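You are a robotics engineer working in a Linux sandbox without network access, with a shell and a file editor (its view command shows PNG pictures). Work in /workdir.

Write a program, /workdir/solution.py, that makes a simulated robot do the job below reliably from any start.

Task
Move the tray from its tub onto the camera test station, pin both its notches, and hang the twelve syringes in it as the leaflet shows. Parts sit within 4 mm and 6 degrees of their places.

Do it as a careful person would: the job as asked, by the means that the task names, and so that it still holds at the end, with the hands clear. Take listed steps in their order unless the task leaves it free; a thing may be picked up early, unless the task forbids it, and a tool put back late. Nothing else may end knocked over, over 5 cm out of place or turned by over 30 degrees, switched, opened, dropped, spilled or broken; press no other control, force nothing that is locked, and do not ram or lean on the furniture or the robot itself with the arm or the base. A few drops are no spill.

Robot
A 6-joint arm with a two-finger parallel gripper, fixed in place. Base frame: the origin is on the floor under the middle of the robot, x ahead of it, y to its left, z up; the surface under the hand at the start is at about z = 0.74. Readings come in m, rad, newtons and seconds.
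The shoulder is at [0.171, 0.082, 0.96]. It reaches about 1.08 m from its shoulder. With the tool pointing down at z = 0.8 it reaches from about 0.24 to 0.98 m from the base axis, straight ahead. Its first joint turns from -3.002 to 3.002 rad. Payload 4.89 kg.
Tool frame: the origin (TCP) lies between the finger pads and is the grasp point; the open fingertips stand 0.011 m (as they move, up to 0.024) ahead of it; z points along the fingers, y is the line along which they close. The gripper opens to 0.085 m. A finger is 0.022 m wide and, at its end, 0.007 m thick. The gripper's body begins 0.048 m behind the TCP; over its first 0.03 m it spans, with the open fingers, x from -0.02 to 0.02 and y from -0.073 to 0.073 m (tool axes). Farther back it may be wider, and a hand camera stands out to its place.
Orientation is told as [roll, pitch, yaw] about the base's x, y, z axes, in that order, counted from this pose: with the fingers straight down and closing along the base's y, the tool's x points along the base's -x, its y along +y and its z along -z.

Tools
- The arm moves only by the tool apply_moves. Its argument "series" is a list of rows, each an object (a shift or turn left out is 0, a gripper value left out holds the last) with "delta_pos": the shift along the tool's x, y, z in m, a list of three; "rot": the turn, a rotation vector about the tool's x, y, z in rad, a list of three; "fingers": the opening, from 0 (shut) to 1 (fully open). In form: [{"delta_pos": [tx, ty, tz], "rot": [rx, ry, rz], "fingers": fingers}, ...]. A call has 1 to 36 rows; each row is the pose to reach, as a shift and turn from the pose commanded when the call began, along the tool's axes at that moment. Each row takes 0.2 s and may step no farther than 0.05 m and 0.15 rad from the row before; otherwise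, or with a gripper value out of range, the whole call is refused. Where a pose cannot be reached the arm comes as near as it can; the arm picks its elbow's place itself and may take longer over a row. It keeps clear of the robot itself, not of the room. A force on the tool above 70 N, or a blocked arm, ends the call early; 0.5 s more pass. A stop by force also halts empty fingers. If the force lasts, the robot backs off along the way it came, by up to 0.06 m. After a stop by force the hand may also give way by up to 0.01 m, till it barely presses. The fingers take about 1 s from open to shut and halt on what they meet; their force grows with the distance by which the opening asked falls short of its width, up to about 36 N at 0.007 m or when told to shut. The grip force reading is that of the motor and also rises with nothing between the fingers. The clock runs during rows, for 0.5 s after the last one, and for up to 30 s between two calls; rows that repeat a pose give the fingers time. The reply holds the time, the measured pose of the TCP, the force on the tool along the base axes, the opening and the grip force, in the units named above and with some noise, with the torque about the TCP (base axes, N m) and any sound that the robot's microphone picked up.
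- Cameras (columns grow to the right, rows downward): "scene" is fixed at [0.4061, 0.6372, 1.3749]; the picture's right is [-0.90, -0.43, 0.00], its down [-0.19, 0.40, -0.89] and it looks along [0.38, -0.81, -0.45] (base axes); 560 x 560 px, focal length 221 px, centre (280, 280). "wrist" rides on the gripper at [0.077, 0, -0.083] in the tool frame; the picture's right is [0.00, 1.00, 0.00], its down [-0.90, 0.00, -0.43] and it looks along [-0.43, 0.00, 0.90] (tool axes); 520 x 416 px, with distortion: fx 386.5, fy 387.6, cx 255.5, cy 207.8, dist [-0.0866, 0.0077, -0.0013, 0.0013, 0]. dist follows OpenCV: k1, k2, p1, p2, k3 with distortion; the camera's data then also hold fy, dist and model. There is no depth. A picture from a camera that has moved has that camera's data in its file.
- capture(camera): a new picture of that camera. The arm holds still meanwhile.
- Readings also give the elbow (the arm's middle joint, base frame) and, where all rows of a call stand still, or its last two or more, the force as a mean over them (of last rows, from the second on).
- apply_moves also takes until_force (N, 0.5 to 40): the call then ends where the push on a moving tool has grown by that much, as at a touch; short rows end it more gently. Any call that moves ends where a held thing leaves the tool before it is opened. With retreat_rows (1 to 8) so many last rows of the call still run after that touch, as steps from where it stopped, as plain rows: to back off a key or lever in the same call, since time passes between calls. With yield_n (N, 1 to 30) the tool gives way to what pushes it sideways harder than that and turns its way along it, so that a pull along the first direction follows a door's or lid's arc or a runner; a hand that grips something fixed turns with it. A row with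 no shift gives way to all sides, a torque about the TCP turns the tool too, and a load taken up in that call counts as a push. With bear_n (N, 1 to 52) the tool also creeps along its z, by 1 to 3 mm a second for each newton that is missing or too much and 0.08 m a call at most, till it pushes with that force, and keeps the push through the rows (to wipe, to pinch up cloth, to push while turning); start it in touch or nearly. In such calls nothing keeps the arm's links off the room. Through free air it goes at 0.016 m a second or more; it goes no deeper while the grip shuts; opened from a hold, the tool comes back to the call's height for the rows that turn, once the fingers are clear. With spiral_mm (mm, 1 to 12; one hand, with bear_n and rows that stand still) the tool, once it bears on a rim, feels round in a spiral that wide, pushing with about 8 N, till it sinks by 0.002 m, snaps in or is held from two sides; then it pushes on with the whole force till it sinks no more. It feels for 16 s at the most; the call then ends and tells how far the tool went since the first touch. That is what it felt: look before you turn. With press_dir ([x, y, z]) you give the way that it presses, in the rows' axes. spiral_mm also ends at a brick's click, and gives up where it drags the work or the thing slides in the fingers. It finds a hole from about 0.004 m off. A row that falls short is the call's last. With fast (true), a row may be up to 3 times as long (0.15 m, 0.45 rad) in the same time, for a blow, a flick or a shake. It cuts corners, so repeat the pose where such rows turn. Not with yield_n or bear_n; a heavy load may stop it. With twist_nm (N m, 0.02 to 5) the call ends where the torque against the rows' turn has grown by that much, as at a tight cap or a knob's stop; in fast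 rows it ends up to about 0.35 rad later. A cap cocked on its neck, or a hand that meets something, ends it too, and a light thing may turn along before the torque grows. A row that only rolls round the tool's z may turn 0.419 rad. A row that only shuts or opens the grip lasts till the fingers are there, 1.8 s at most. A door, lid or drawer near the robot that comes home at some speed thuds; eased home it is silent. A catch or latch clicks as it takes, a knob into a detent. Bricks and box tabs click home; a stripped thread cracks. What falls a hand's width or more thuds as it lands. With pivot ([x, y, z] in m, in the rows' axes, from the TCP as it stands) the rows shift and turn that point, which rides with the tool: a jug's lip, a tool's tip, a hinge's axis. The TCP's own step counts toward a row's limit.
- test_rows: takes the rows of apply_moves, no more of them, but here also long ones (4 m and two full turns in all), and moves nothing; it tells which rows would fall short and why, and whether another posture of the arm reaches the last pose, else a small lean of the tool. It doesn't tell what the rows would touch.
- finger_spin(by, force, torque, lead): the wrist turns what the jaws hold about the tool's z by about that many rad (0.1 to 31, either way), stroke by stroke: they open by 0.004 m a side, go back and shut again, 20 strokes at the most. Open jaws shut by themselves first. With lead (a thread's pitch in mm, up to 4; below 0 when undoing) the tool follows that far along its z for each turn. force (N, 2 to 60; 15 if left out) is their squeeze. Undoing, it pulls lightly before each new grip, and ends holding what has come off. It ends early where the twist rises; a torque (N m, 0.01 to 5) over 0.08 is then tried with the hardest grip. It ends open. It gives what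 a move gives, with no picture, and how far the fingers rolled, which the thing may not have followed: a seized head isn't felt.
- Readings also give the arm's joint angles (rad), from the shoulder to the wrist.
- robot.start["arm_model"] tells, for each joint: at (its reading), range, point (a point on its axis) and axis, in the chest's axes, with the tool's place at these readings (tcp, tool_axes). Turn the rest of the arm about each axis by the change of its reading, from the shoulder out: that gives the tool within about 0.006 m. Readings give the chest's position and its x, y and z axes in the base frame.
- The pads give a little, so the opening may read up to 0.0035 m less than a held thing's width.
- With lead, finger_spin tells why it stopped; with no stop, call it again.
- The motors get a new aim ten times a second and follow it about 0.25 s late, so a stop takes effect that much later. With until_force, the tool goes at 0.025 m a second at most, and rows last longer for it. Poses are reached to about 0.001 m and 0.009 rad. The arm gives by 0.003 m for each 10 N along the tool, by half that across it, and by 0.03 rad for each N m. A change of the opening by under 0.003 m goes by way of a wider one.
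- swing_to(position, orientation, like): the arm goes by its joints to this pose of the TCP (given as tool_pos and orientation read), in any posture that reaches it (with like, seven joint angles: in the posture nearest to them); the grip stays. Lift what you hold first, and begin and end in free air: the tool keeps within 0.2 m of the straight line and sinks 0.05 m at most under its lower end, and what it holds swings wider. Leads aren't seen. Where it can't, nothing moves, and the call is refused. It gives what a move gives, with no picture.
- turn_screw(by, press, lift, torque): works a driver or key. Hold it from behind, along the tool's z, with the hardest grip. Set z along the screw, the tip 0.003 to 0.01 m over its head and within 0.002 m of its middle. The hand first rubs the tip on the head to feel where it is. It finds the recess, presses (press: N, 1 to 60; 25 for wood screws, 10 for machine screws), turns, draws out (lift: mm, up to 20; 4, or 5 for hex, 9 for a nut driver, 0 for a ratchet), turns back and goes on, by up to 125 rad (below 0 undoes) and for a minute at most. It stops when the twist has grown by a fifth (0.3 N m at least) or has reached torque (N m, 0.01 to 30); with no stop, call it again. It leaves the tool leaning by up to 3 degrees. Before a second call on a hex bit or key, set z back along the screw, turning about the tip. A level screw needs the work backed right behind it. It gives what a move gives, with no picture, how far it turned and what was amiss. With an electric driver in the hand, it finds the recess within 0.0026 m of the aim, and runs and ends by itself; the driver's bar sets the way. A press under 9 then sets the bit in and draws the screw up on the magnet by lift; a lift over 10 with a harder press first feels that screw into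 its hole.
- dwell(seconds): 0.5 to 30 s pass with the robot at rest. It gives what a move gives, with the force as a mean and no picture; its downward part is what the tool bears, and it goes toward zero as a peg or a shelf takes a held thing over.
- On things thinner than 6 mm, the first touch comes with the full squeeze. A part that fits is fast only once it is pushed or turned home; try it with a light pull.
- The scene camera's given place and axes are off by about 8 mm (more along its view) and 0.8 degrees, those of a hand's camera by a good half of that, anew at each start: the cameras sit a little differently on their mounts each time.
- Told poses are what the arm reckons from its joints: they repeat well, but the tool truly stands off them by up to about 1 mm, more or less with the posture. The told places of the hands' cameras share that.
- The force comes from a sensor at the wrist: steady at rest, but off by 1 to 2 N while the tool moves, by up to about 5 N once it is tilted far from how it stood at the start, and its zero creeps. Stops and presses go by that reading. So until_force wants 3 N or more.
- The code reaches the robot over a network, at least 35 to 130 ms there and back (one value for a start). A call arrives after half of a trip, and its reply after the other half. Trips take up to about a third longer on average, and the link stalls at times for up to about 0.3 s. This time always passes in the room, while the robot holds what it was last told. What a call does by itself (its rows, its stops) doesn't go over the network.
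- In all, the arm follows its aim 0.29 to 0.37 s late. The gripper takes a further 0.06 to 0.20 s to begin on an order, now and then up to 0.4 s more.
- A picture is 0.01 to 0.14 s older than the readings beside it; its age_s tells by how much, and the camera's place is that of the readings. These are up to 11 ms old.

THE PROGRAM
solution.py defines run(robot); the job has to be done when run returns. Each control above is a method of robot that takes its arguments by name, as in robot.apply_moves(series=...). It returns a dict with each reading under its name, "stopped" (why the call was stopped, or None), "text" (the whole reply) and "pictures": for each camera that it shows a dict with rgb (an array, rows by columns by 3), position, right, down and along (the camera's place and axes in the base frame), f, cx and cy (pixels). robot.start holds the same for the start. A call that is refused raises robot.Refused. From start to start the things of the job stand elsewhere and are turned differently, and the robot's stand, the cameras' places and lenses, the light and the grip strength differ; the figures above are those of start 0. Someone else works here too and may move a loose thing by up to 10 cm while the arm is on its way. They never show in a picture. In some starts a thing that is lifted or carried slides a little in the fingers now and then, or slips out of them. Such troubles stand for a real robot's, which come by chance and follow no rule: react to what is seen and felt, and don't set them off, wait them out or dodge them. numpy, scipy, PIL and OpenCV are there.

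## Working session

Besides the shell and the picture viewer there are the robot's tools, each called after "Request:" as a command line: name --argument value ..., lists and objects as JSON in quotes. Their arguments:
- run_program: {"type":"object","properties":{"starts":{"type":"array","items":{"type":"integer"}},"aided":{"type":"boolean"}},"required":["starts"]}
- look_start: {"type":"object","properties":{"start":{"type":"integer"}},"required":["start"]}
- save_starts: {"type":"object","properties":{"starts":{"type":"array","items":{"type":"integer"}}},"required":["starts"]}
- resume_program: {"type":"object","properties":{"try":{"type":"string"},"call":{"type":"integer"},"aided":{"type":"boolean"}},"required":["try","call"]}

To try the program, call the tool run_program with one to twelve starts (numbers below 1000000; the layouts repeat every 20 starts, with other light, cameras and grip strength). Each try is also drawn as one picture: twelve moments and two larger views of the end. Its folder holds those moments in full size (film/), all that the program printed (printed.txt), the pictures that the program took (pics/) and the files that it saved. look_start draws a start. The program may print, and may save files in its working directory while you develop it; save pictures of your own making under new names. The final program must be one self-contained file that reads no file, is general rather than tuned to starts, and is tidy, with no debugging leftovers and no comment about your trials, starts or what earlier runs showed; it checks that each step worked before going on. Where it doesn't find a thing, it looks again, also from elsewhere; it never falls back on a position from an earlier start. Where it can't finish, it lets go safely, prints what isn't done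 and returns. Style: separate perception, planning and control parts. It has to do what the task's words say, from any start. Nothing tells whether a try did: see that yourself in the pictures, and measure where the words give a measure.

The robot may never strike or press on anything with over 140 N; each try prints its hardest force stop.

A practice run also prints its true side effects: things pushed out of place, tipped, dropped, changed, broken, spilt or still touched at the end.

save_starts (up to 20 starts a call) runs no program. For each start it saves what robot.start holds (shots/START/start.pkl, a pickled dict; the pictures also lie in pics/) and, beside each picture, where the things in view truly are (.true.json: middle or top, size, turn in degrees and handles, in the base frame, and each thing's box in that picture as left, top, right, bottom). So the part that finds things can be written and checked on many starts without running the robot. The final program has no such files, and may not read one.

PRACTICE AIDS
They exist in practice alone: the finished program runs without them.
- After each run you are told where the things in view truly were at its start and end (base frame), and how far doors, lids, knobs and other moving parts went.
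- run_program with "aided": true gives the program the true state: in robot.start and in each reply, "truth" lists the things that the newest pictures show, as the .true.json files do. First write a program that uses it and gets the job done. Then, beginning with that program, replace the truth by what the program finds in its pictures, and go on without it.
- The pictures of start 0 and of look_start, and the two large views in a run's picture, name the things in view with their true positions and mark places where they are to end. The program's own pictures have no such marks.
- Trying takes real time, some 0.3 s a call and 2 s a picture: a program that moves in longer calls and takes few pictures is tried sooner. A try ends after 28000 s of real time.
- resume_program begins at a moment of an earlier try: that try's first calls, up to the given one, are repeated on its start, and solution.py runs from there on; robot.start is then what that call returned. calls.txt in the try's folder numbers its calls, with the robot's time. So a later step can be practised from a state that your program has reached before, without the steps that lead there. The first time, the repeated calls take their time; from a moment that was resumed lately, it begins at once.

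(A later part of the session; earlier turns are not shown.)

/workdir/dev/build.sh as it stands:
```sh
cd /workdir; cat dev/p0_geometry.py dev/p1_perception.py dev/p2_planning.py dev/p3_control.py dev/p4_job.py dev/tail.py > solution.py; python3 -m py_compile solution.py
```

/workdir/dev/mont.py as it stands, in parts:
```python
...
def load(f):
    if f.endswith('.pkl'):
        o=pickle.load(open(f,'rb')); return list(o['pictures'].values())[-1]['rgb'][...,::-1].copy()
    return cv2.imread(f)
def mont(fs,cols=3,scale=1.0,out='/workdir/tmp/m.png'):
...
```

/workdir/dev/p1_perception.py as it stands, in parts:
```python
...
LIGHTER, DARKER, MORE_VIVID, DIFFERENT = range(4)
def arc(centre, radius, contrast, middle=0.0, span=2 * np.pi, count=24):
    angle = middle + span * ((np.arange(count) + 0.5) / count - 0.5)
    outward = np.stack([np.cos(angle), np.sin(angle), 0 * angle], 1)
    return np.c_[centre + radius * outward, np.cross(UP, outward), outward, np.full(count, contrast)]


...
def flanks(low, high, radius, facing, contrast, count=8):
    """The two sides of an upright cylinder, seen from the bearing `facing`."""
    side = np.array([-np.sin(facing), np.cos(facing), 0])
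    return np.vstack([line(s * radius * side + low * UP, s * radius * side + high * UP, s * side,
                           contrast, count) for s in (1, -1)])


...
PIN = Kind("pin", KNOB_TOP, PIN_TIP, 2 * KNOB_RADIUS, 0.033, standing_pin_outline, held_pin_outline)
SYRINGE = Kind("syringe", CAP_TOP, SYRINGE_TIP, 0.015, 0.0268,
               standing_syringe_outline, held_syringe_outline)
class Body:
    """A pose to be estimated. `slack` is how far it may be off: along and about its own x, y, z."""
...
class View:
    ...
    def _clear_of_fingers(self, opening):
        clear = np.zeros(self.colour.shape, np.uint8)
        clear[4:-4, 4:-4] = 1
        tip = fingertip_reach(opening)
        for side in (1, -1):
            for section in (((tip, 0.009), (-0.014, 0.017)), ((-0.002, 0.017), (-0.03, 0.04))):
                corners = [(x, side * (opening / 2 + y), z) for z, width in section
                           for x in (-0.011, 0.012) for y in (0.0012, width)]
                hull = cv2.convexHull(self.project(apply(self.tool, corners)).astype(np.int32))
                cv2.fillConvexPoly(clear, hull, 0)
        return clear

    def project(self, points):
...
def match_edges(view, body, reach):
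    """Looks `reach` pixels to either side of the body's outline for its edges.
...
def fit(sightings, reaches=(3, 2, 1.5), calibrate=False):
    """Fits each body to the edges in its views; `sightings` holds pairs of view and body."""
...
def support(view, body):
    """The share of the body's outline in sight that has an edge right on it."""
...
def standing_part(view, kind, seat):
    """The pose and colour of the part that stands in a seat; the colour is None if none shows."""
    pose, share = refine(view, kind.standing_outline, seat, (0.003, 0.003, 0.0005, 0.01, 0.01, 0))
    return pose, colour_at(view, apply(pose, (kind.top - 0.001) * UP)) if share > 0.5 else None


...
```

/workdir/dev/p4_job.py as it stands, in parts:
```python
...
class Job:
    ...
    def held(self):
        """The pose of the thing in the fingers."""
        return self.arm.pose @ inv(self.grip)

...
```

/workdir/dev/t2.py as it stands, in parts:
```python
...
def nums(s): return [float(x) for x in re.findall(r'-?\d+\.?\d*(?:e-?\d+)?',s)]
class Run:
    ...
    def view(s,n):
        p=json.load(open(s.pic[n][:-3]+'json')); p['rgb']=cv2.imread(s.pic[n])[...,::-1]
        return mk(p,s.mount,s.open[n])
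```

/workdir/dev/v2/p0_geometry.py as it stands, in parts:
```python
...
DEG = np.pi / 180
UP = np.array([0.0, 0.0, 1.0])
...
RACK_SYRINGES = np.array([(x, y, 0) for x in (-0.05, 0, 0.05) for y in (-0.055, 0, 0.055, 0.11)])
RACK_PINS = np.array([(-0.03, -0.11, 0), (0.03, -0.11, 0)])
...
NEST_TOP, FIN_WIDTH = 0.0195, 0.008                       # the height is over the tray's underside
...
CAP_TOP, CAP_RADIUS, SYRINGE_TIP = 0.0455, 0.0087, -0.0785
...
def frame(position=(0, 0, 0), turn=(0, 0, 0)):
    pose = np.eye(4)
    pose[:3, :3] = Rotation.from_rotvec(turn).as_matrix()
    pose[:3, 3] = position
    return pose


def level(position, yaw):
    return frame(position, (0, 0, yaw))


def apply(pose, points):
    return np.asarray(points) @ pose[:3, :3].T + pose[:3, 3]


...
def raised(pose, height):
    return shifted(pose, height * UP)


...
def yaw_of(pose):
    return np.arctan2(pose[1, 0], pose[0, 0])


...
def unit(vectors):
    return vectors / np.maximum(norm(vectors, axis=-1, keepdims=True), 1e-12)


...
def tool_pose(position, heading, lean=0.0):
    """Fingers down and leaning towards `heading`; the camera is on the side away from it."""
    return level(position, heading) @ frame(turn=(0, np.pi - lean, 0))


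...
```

View /workdir/tmp/m.png

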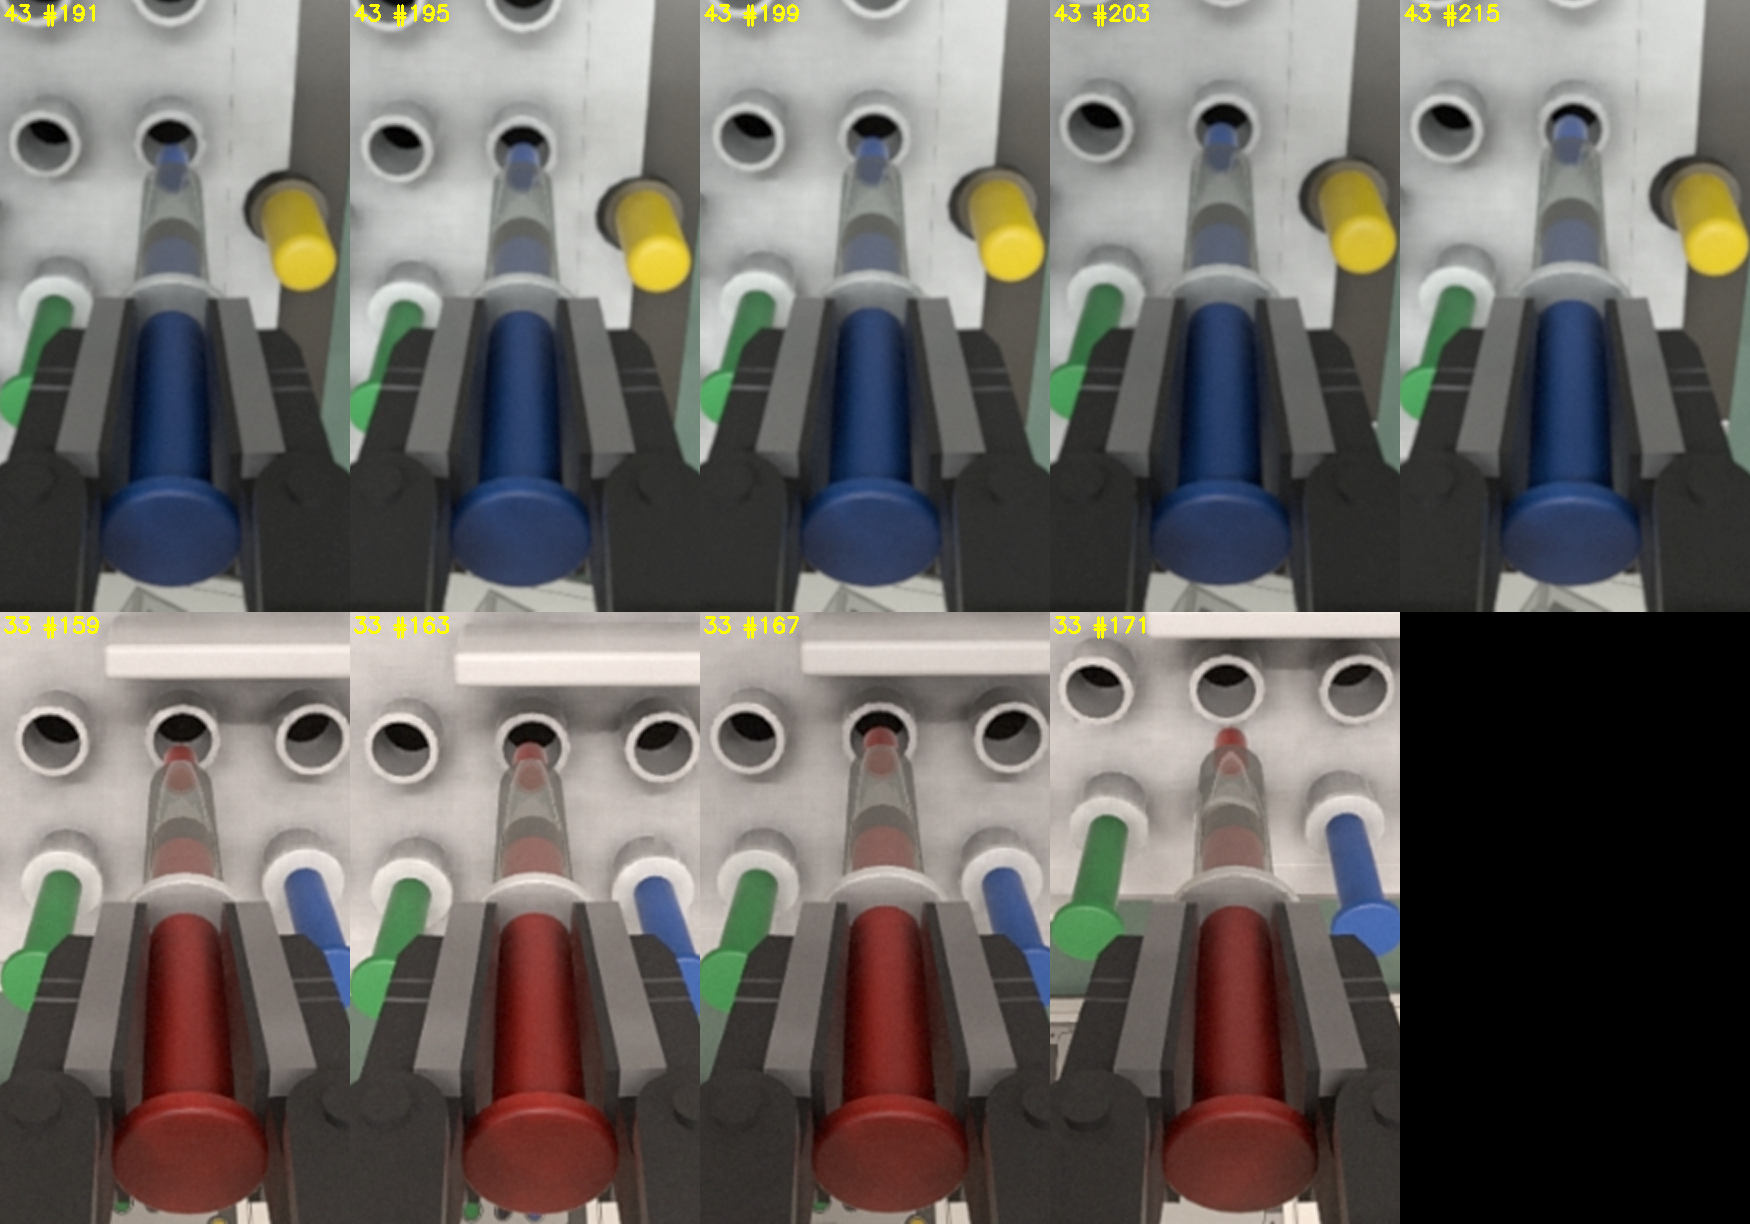

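```bash
cd /workdir && cat > dev/heldset.py <<'E'
__name__='x'; exec(open('/workdir/dev/t2.py').read())
def trace(*a): pass
def carries(d):
    """yield (kind, grip0, [capture numbers], contact height minus nominal, Run)"""
    R=Run(d); cur=None; out=[]; lastpose=None; st=None
    for l in R.L:
        s=l.strip()
        if s.startswith(('PIN','SYRINGE')):
            cur=dict(kind=s.split()[0],name=s,views=[],est=[],grasp=None,contacts=[],R=R,d=d,stand=None); out.append(cur)
        if cur is None: continue
        if s.startswith('#'):
            n=int(s.split()[0][1:])
            if 'apply_moves' in s:
                m=re.findall(r'\[([^\]]*)\]',s); p=nums(m[0]); o=nums(m[1]); w=float(s.split(' w ')[1].split()[0]); f=float(s.split(' w ')[1].split()[1])
                lastpose=frame(p,Rotation.from_euler('xyz',o).as_rotvec())@tool_pose((0,0,0),0)
                if cur['grasp'] is None and f>8 and w<0.02: cur['grasp']=lastpose
        if s.startswith('standing') and cur['stand'] is None: cur['stand']=n
        if s.startswith('held'): cur['views'].append(n); cur['est'].append(nums(s))
        if s.startswith('inserted'): cur['contacts'].append((lastpose,nums(s)))
    return out
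def state(d): return pickle.load(open(d+'/state.pkl','rb'))
def grip0(c):
    """the grip as at the grasp: from the standing view"""
    S=state(c['d']); R=c['R']; kind=PIN if c['kind']=='PIN' else SYRINGE; heading=yaw_of(S['station'])+np.pi/2
    slots=apply(S['rack'],RACK_PINS if kind is PIN else RACK_SYRINGES); slot=slots[norm(slots[:,:2]-c['grasp'][:2,3],axis=1).argmin()]
    pose,_=standing_part(R.view(c['stand']),kind,level(slot,heading))
    part=level(apply(pose,kind.grip_height*UP)-kind.grip_height*UP,heading)
    return inv(part)@c['grasp']
E
cat > tmp/a.py <<'E'
exec(open('/workdir/dev/heldset.py').read())
D=[]
for d in sorted(glob.glob('/workdir/runs/01[23]_*')):
    S=state(d)
    for c in carries(d):
        g=grip0(c); seatz=S['tray'][2,3]+NEST_TOP if c['kind']!='PIN' else S['station'][2,3]
        slide=c['contacts'][0][0][2,3]-seatz-g[2,3]
        D.append(dict(d=d,kind=c['kind'],name=c['name'],g=g,views=c['views'],slide=slide,est=c['est']))
    print(d[-11:],np.round([x['slide']*1000 for x in D[-14:]],1))
pickle.dump(D,open('/workdir/tmp/held.pkl','wb'))
E
python3 tmp/a.py
```

```text
012_start36 [ 1.   1.  -0.2  0.3 -0.2  0.  -0.   0.2 -0.   0.1 -0.1  0.  -0.  -0. ]
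012_start40 [ 0.9  0.9 -0.3 -0.4  0.1  0.1 -0.  -0.1  0.  -0.  -0.3  0.2 -0.5 -0.3]
013_start30 [ 1.1  1.  -0.   0.1  0.3 -0.5  0.1 -0.1  0.2 -0.1  0.3 -0.1 -0.  -0.3]
013_start31 [0.9 1.  0.3 3.2 0.6 3.3 0.4 0.3 0.3 0.3 0.5 0.5 0.2 0.6]
013_start32 [0.7 0.5 0.5 2.4 0.7 0.4 0.8 0.5 0.5 0.8 0.4 0.2 0.1 0.2]
013_start33 [0.7 1.  0.4 0.5 0.5 0.6 3.2 0.5 0.5 0.6 3.4 0.6 0.2 0.5]
013_start35 [ 1.5  0.8  0.5  0.3  0.3  0.2  0.1  0.3  0.2 -0.2  0.1  0.3 -0.3 -0.5]
013_start37 [ 0.5  0.4  0.1  0.4  0.1  0.6  0.4  0.2  0.2  0.5  0.2  0.5 -0.   0.6]
013_start38 [ 1.   0.6  0.1  0.4  0.3  0.2  0.1  0.1  0.2  0.1  0.1  0.1  0.  -0.2]
013_start39 [0.9 0.4 0.6 0.9 0.7 0.3 0.5 0.7 0.7 0.5 0.9 0.4 0.4 0.3]
013_start41 [ 0.5  0.6 -0.1  0.  -0.1 -0.1 -0.  -0.  -0.7 -0.2 -0.4 -0.4 -0.3 -0.5]
013_start42 [1.2 1.3 0.6 0.5 0.5 0.5 0.1 0.6 0.4 0.6 0.4 0.6 0.2 0.3]
013_start43 [ 1.3  1.1  0.3 -0.   0.3  0.5 -0.   0.4  3.   0.3  0.3  0.1  3.1  0.1]
013_start44 [ 0.5  0.6 -0.1 -0.3 -0.6 -0.4 -0.3 -0.5 -0.3 -0.1 -0.4 -0.4 -0.6 -0.3]
```

```bash
cd /workdir && cat > tmp/a.py <<'E'
exec(open('/workdir/dev/heldset.py').read())
D=pickle.load(open('/workdir/tmp/held.pkl','rb')); RS={}
L=[]
sel=[x for x in D if x['kind']=='SYRINGE' and x['slide']<0.001]
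for x in [sel[i] for i in (3,40,77,110)]:
    R=RS.setdefault(x['d'],Run(x['d'])); v=R.view(x['views'][1]); pose=v.tool@inv(x['g'])
    b=Body(pose,held_syringe_outline,(0.0005,0.002,0.0005,0.003,0.003,0)); fit([(v,b)],(4,3,2)); print(b.moved*1000,support(v,b))
    k=3; im=(255*(cv2.imread(R.pic[x['views'][1]])/255.)**0.7).astype(np.uint8); im=cv2.resize(im,None,fx=k,fy=k,interpolation=cv2.INTER_CUBIC)
    o=b.outline(apply(inv(b.pose),v.pose[:3,3]))
    for u in v.project(apply(b.pose,o[:,:3])): cv2.circle(im,tuple(np.round((u+.5)*k-.5).astype(int)),1,(0,255,255),-1)
    pts,px,nr,_=match_edges(v,b,3)
    for u in px: cv2.circle(im,tuple(np.round((u+.5)*k-.5).astype(int)),1,(255,255,255),-1)
    L.append(im[160*k:416*k,190*k:330*k])
mont(L,4)
E
python3 tmp/a.py
```

```text
[ 0.0774  0.6462 -0.2227  0.4831  0.5735 -0.    ] 0.8375
[ 0.6662  0.0447 -0.6792 -0.1492 -3.4683  0.    ] 0.810126582278481
[-0.2734  0.7364 -0.2098  2.4239 -1.121  -0.    ] 0.7575757575757576
[ 0.7068  0.0777 -0.0673  1.8018 -0.3932  0.    ] 0.810126582278481
```

View /workdir/tmp/m.png

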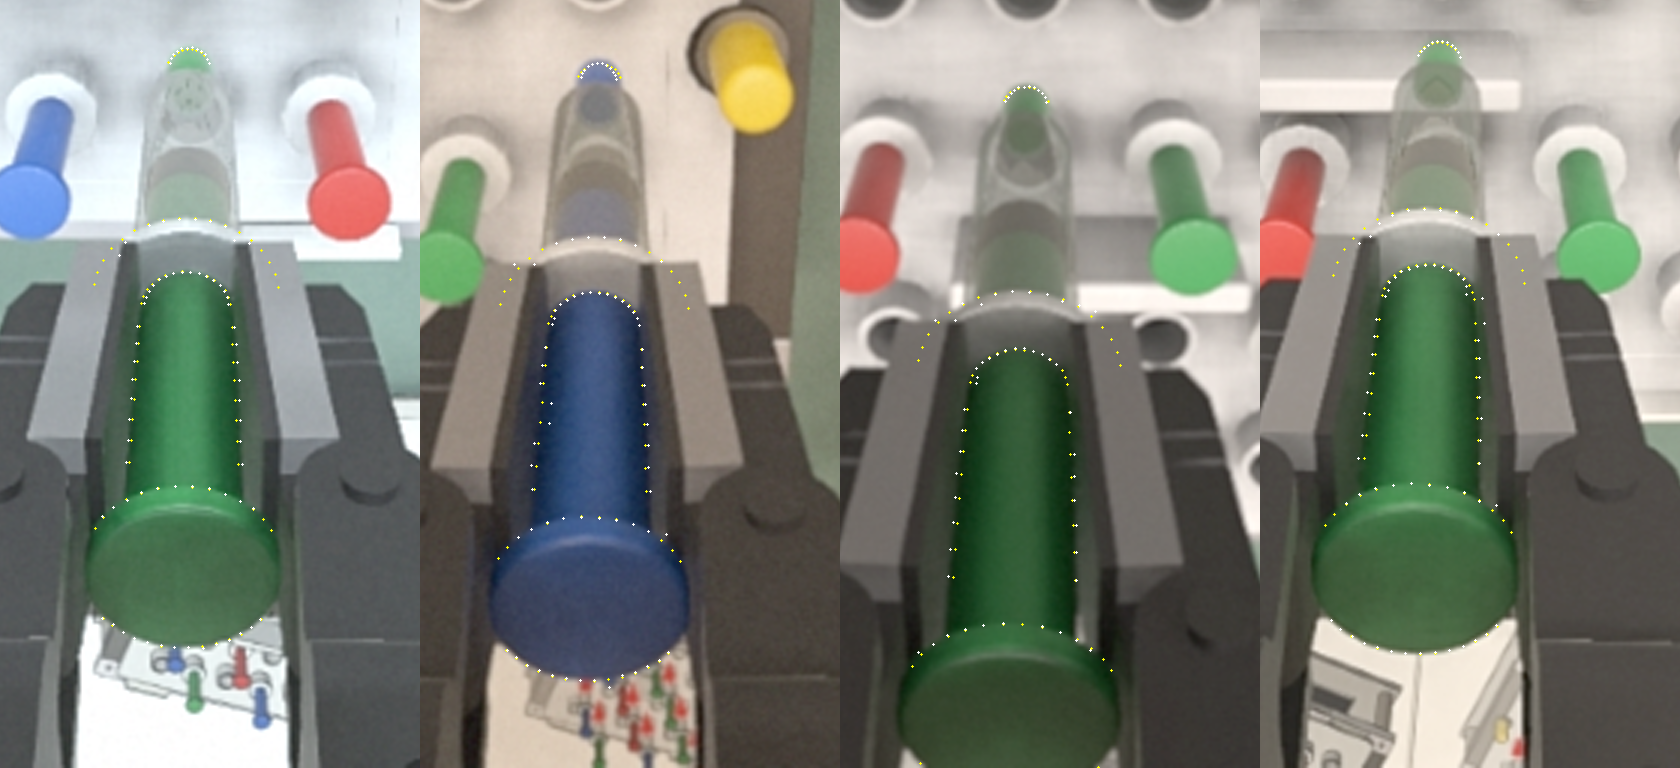

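```bash
cd /workdir && cat > tmp/a.py <<'E'
exec(open('/workdir/dev/heldset.py').read())
D=pickle.load(open('/workdir/tmp/held.pkl','rb')); RS={}
L=[]
sel=[x for x in D if x['kind']=='SYRINGE' and x['slide']>0.002]
for x in sel:
    R=RS.setdefault(x['d'],Run(x['d'])); print(x['d'][-11:],x['name'],np.round([e[:5]+e[6:7] for e in x['est'][:3]],1).tolist())
    n=x['views'][1]; v=R.view(n); pose=raised(v.tool@inv(x['g']),-x['slide']+0.0003)
    b=Body(pose,held_syringe_outline,(0.0003,0.002,0.0003,0.003,0.003,0)); fit([(v,b)],(4,3,2)); print('   tight',b.moved*1000,support(v,b))
    b2=Body(pose,held_syringe_outline,(0.003,0.002,0.003,0.03,0.03,0)); fit([(v,b2)],(4,3,2)); print('   loose',b2.moved*1000,support(v,b2))
    k=3; im=(255*(cv2.imread(R.pic[n])/255.)**0.7).astype(np.uint8); im=cv2.resize(im,None,fx=k,fy=k,interpolation=cv2.INTER_CUBIC)
    o=b.outline(apply(inv(b.pose),v.pose[:3,3]))
    for u in v.project(apply(b.pose,o[:,:3])): cv2.circle(im,tuple(np.round((u+.5)*k-.5).astype(int)),1,(0,255,255),-1)
    pts,px,nr,_=match_edges(v,b,3)
    for u in px: cv2.circle(im,tuple(np.round((u+.5)*k-.5).astype(int)),1,(255,255,255),-1)
    L.append(im[150*k:416*k,210*k:305*k])
mont(L,7)
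E
python3 tmp/a.py
```

```text
013_start31 SYRINGE row 1, nest 3 blue [[1.1, 0.7, -3.8, -0.2, -0.7, 0.9], [0.4, -0.3, 0.4, 0.0, -0.3, 0.9], [-0.2, 0.1, -0.1, 0.0, -0.0, 0.8]]
   tight [ 0.2317  0.2801 -0.0416  0.1367 -2.4153  0.    ] 0.5301204819277109
   loose [  1.1441   0.1834  -0.6606  -3.9283 -15.4117  -0.    ] 0.8433734939759037
013_start31 SYRINGE row 2, nest 2 green [[0.7, -0.3, -3.7, 0.1, -0.2, 0.8], [-0.2, 0.1, 0.2, -0.0, -0.2, 0.8], [0.2, 0.2, 0.2, 0.0, 0.1, 0.8]]
   tight [ 0.0643 -0.2992 -0.2877  0.2986 -3.7238  0.    ] 0.8292682926829268
   loose [ 0.4352 -0.3642 -0.6967  1.3165 -5.2301  0.    ] 0.8170731707317073
013_start32 SYRINGE row 1, nest 3 blue [[0.6, -0.5, -2.3, -0.1, -0.0, 0.9], [0.0, -0.1, -0.0, -0.0, -0.1, 0.8], [-0.2, 0.0, -0.3, 0.0, 0.0, 0.9]]
   tight [ 0.1479 -0.7417 -0.1067 -0.5464 -0.2931 -0.    ] 0.8375
   loose [ 0.4243 -0.7155 -0.4253 -1.0275  1.2678 -0.    ] 0.85
013_start33 SYRINGE row 2, nest 4 red [[-1.5, 0.0, 0.8, 0.0, -0.0, 0.8], [-0.0, -0.0, 0.3, -0.0, -0.1, 0.8], [-0.2, -0.2, 0.3, -0.0, -0.1, 0.9]]
   tight [ 0.2698  0.2007 -0.2617  0.4982 -1.0235 -0.    ] 0.9259259259259259
   loose [ 0.6466  0.2538 -0.7027  0.8591  1.4178 -0.    ] 0.8888888888888888
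013_start33 SYRINGE row 3, nest 5 red [[-1.2, -0.1, -0.3, 0.0, -0.1, 0.8], [2.3, 0.3, -3.2, 0.2, -0.5, 0.9], [-0.4, -0.3, 0.1, -0.0, 0.1, 0.9]]
   tight [ 0.1547  0.2086 -0.1939  1.1076 -3.5973  0.    ] 0.8947368421052632
   loose [ 0.5843  0.2678 -0.6183  3.3736 -5.9898 -0.    ] 0.8831168831168831
013_start43 SYRINGE row 3, nest 1 blue [[-1.2, -0.0, 0.6, 0.0, 0.0, 0.8], [-0.2, 0.2, 0.6, 0.0, -0.0, 0.8], [-0.7, -0.0, 0.5, 0.0, -0.0, 0.8]]
   tight [ 0.1102 -0.1073 -0.1927  0.624  -0.5651 -0.    ] 0.8375
   loose [ 0.5081 -0.0892 -0.6835  1.788   2.0585 -0.    ] 0.8375
013_start43 SYRINGE row 4, nest 4 green [[0.6, 0.2, -0.6, 0.0, -0.1, 0.9], [0.3, 0.2, 0.1, 0.0, -0.1, 0.8], [-0.4, 0.1, -0.2, -0.0, 0.0, 0.8]]
   tight [ 0.3288  0.3117  0.1953 -0.1216 -0.5527 -0.    ] 0.2375
   loose [ 0.559   0.217   1.7861 -0.6732 -1.1473 -0.    ] 0.8375
```

View /workdir/tmp/m.png

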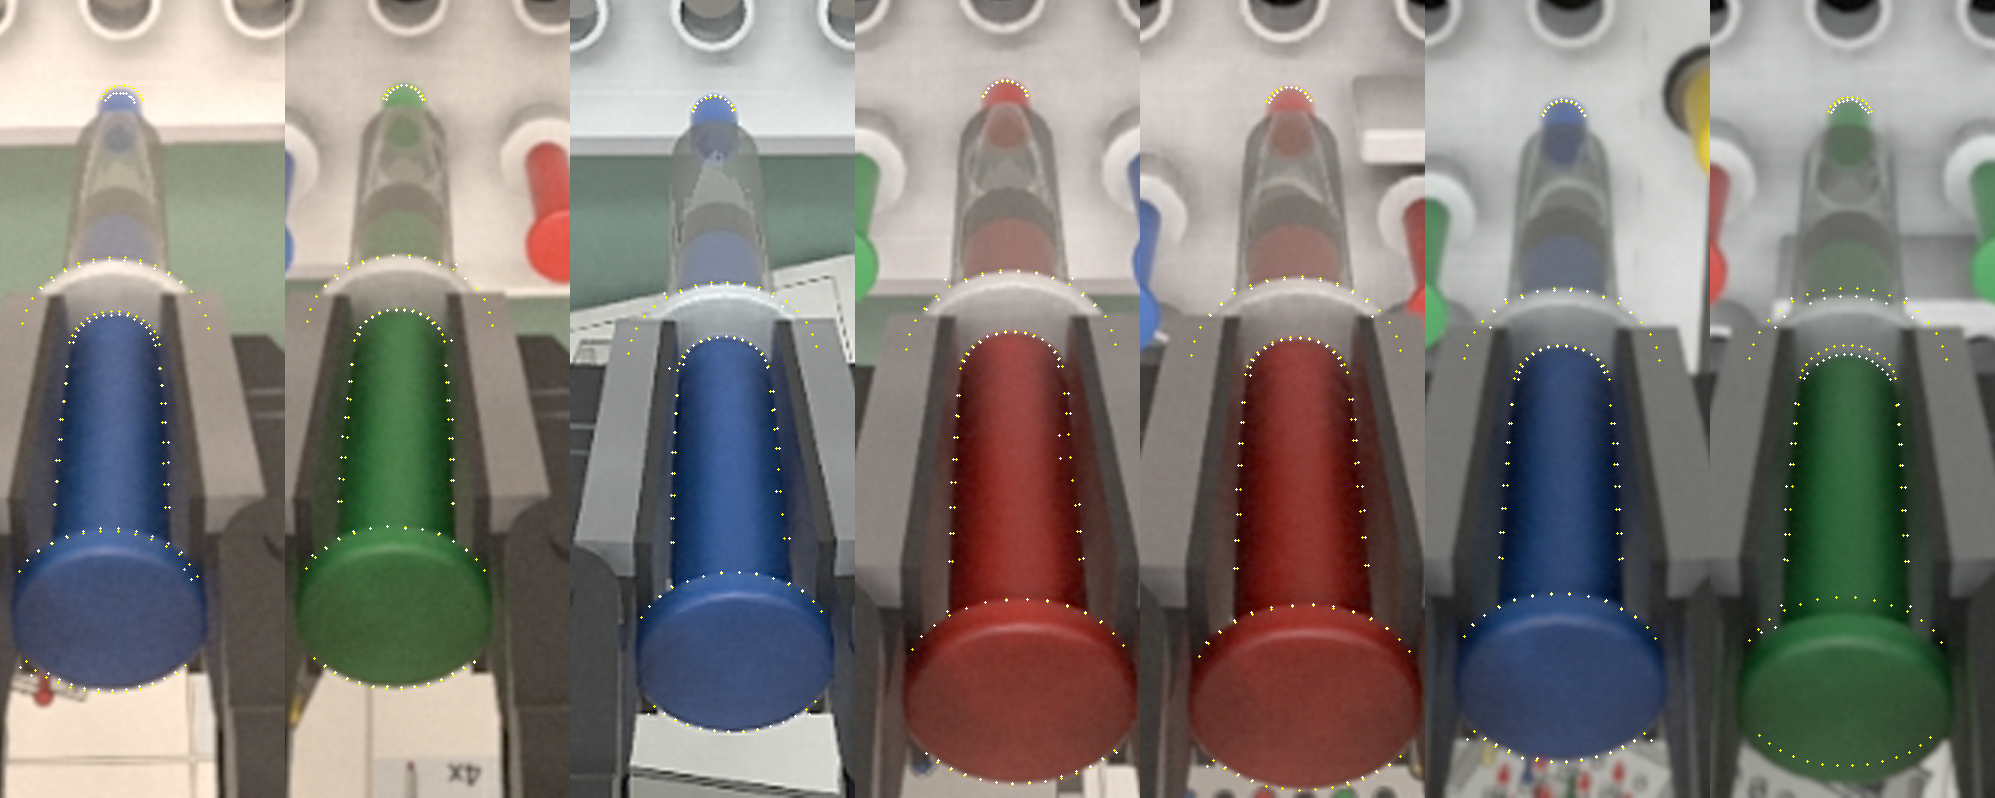

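```bash
cd /workdir && python3 - <<'E'
def sub(f,a,b):
    s=open(f).read(); assert a in s,(f,a); open(f,'w').write(s.replace(a,b))
sub('dev/p1_perception.py','''            for section in (((tip, 0.009), (-0.014, 0.017)), ((-0.002, 0.017), (-0.03, 0.04))):
                corners = [(x, side * (opening / 2 + y), z) for z, width in section
                           for x in (-0.011, 0.012) for y in (0.0012, width)]
''','''            for section in (((tip, 0.009), (-0.014, 0.017)), ((-0.002, 0.017), (-0.03, 0.04))):
                corners = [(x, side * max(opening / 2 + y, -x), z) for z, width in section
                           for x in (-0.012, 0.012) for y in (0.0012, width)]
''')
E
cat > tmp/a.py <<'E'
exec(open('/workdir/dev/heldset.py').read())
D=pickle.load(open('/workdir/tmp/held.pkl','rb')); RS={}
sel=[x for x in D if x['kind']=='SYRINGE' and x['slide']<0.001]
groups={'capfar':(CAP_TOP,0.0087,np.pi,170,MORE_VIVID),'capnear':(0.0428,0.0087,0,170,DIFFERENT),'captopnear':(CAP_TOP,0.0085,0,120,DIFFERENT),'rodfoot':(0.0024,0.0055,0,170,MORE_VIVID),'flange':(0,0.0115,0,120,DIFFERENT),'tip':(SYRINGE_TIP+0.003,0.004,0,150,MORE_VIVID),'stopper':(-0.025,0.0055,0,100,DIFFERENT)}
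res={k:[] for k in groups}; found={k:[0,0] for k in groups}
for x in sel[::1]:
    R=RS.setdefault(x['d'],Run(x['d']))
    for n in x['views'][:2]:
        v=R.view(n); pose=v.tool@inv(x['g'])
        b=Body(pose,held_syringe_outline,(0.00005,0.002,0.00005,0.003,0.0001,0)); fit([(v,b)],(4,3,2))
        for k,(z,r,mid,span,con) in groups.items():
            f=lambda eye,z=z,r=r: arc(z*UP,r,con,np.arctan2(eye[1],eye[0])+mid,span*DEG,16)
            bb=Body(b.pose,f); pts,px,nr,ns=match_edges(v,bb,3); found[k][0]+=len(pts); found[k][1]+=16
            if not len(pts): continue
            p0=v.project(apply(b.pose,pts)); miss=((px-p0)*nr).sum(1)
            dz=((v.project(apply(b.pose,pts+0.001*UP))-p0)*nr).sum(1); dr=((v.project(apply(b.pose,pts+0.001*unit(pts*(1,1,0))))-p0)*nr).sum(1)
            res[k].append(np.c_[miss,dz,dr])
for k,r in res.items():
    r=np.vstack(r); w=np.ones(len(r))
    for _ in range(10):
        s=np.linalg.lstsq(r[:,1:]*w[:,None],r[:,0]*w,rcond=None)[0]; e=r[:,0]-r[:,1:]@s; w=1/np.sqrt(0.5+e**2)
    print(k,'dz,dr mm',s,'mad px',np.median(abs(e)).round(2),'found',round(found[k][0]/found[k][1],2))
E
python3 tmp/a.py
```

```text
capfar dz,dr mm [-0.6507  0.0855] mad px 0.8 found 0.62
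capnear dz,dr mm [-0.1287  0.0738] mad px 0.84 found 0.96
captopnear dz,dr mm [0.0739 0.1604] mad px 1.04 found 0.94
rodfoot dz,dr mm [-0.9853 -0.4013] mad px 0.59 found 0.95
flange dz,dr mm [-3.6785 -2.0149] mad px 0.81 found 0.81
tip dz,dr mm [-2.0764 -0.3702] mad px 0.48 found 1.0
stopper dz,dr mm [ 0.2013 -0.4565] mad px 0.65 found 0.87
```

```bash
cd /workdir && cat > tmp/a.py <<'E'
exec(open('/workdir/dev/heldset.py').read())
D=pickle.load(open('/workdir/tmp/held.pkl','rb')); RS={}
sel=[x for x in D if x['kind']=='SYRINGE' and x['slide']<0.001]
G={'capfar':[0.0450,0.0087,np.pi,170,MORE_VIVID],'capnear':[0.0428,0.0087,0,170,DIFFERENT],'captopnear':[CAP_TOP,0.0086,0,120,DIFFERENT],'rodfoot':[0.002,0.0053,0,170,MORE_VIVID],'flange':[0,0.0115,0,110,DIFFERENT],'tip':[SYRINGE_TIP+0.0015,0.0037,0,150,MORE_VIVID],'flanks':[0,0.0053]}
def part(k,eye):
    g=G[k]; fa=np.arctan2(eye[1],eye[0])
    return flanks(0.006,0.030,g[1],fa,MORE_VIVID) if k=='flanks' else arc(g[0]*UP,g[1],g[4],fa+g[2],g[3]*DEG,16)
def outline(eye): return np.vstack([part(k,eye) for k in G])
V=[]
for x in sel[::2]:
    R=RS.setdefault(x['d'],Run(x['d']))
    for n in x['views'][:2]: V.append((R.view(n),x))
for it in range(5):
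    res={k:[] for k in G}; found={k:[0,0] for k in G}; M=[]; S=[]
    for v,x in V:
        b=Body(v.tool@inv(x['g']),outline,(0.0004,0.002,0.0003,0.003,0.003,0)); fit([(v,b)],(4,3,2)); M.append(b.moved*1000); S.append(support(v,b))
    mean=np.mean(M,0)/1000
    for (v,x),m in zip(V,M):
        pose=v.tool@inv(x['g'])@frame(m[:3]/1000-mean[:3]*(1,0,1),m[3:]/1000-mean[3:]*(0,1,0))
        for k in G:
            bb=Body(pose,lambda eye:part(k,eye)); pts,px,nr,ns=match_edges(v,bb,2); found[k][0]+=len(pts); found[k][1]+=16
            if not len(pts): continue
            p0=v.project(apply(pose,pts)); miss=((px-p0)*nr).sum(1)
            dz=((v.project(apply(pose,pts+0.001*UP))-p0)*nr).sum(1); dr=((v.project(apply(pose,pts+0.001*unit(pts*(1,1,0))))-p0)*nr).sum(1)
            res[k].append(np.c_[miss,dz,dr])
    print('moved',np.mean(M,0),np.std(M,0),'support',np.percentile(S,[0,10,50]))
    for k,r in res.items():
        r=np.vstack(r); w=np.ones(len(r)); 
        if k=='flanks': r[:,1]=0
        if k=='flange': r[:,2]=0
        for _ in range(10):
            s=np.linalg.lstsq(r[:,1:]*w[:,None],r[:,0]*w,rcond=None)[0]; e=r[:,0]-r[:,1:]@s; w=1/np.sqrt(0.3+e**2)
        G[k][0]+=s[0]/1000; G[k][1]+=s[1]/1000
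        if it in(0,4): print('  ',k,np.round(np.array(G[k][:2])*1000,2),'mad px',np.median(abs(e)).round(2),'found',round(found[k][0]/found[k][1],2))
E
python3 tmp/a.py
```

```text
moved [-0.126   0.1648 -0.0325  0.1945  0.3291  0.    ] [0.3554 0.324  0.1668 2.2064 1.6872 0.    ] support [0.4643 0.6735 0.8088]
   capfar [44.86  8.72] mad px 0.24 found 0.66
   capnear [42.74  8.87] mad px 0.23 found 0.95
   captopnear [45.66  8.67] mad px 0.47 found 0.93
   rodfoot [1.48 5.16] mad px 0.19 found 0.95
   flange [-0.19 11.5 ] mad px 0.18 found 0.86
   tip [-77.49   3.7 ] mad px 0.14 found 1.0
   flanks [0.   5.24] mad px 0.61 found 0.71
moved [-0.0047  0.1636  0.0053  0.0245  0.1124  0.    ] [0.357  0.3272 0.1804 2.7811 1.7637 0.    ] support [0.5625 0.7143 0.8468]
moved [ 0.0021  0.1631 -0.0033  0.0201  0.0417  0.    ] [0.3569 0.3266 0.1808 2.7802 1.7714 0.    ] support [0.5536 0.7143 0.8483]
moved [-0.      0.1639  0.      0.0265  0.0171  0.    ] [0.3557 0.3269 0.1808 2.7912 1.7776 0.    ] support [0.5714 0.7143 0.8513]
moved [ 0.0007  0.1633 -0.0014  0.0277  0.0338  0.    ] [0.3558 0.3276 0.1817 2.766  1.7767 0.    ] support [0.5625 0.7149 0.8496]
   capfar [44.83  8.73] mad px 0.24 found 0.66
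   capnear [42.77  8.9 ] mad px 0.19 found 0.97
   captopnear [45.63  8.61] mad px 0.35 found 0.9
   rodfoot [1.47 5.15] mad px 0.18 found 0.96
   flange [-0.19 11.5 ] mad px 0.18 found 0.87
   tip [-77.53   3.69] mad px 0.13 found 1.0
   flanks [0.  5.2] mad px 0.66 found 0.72
```

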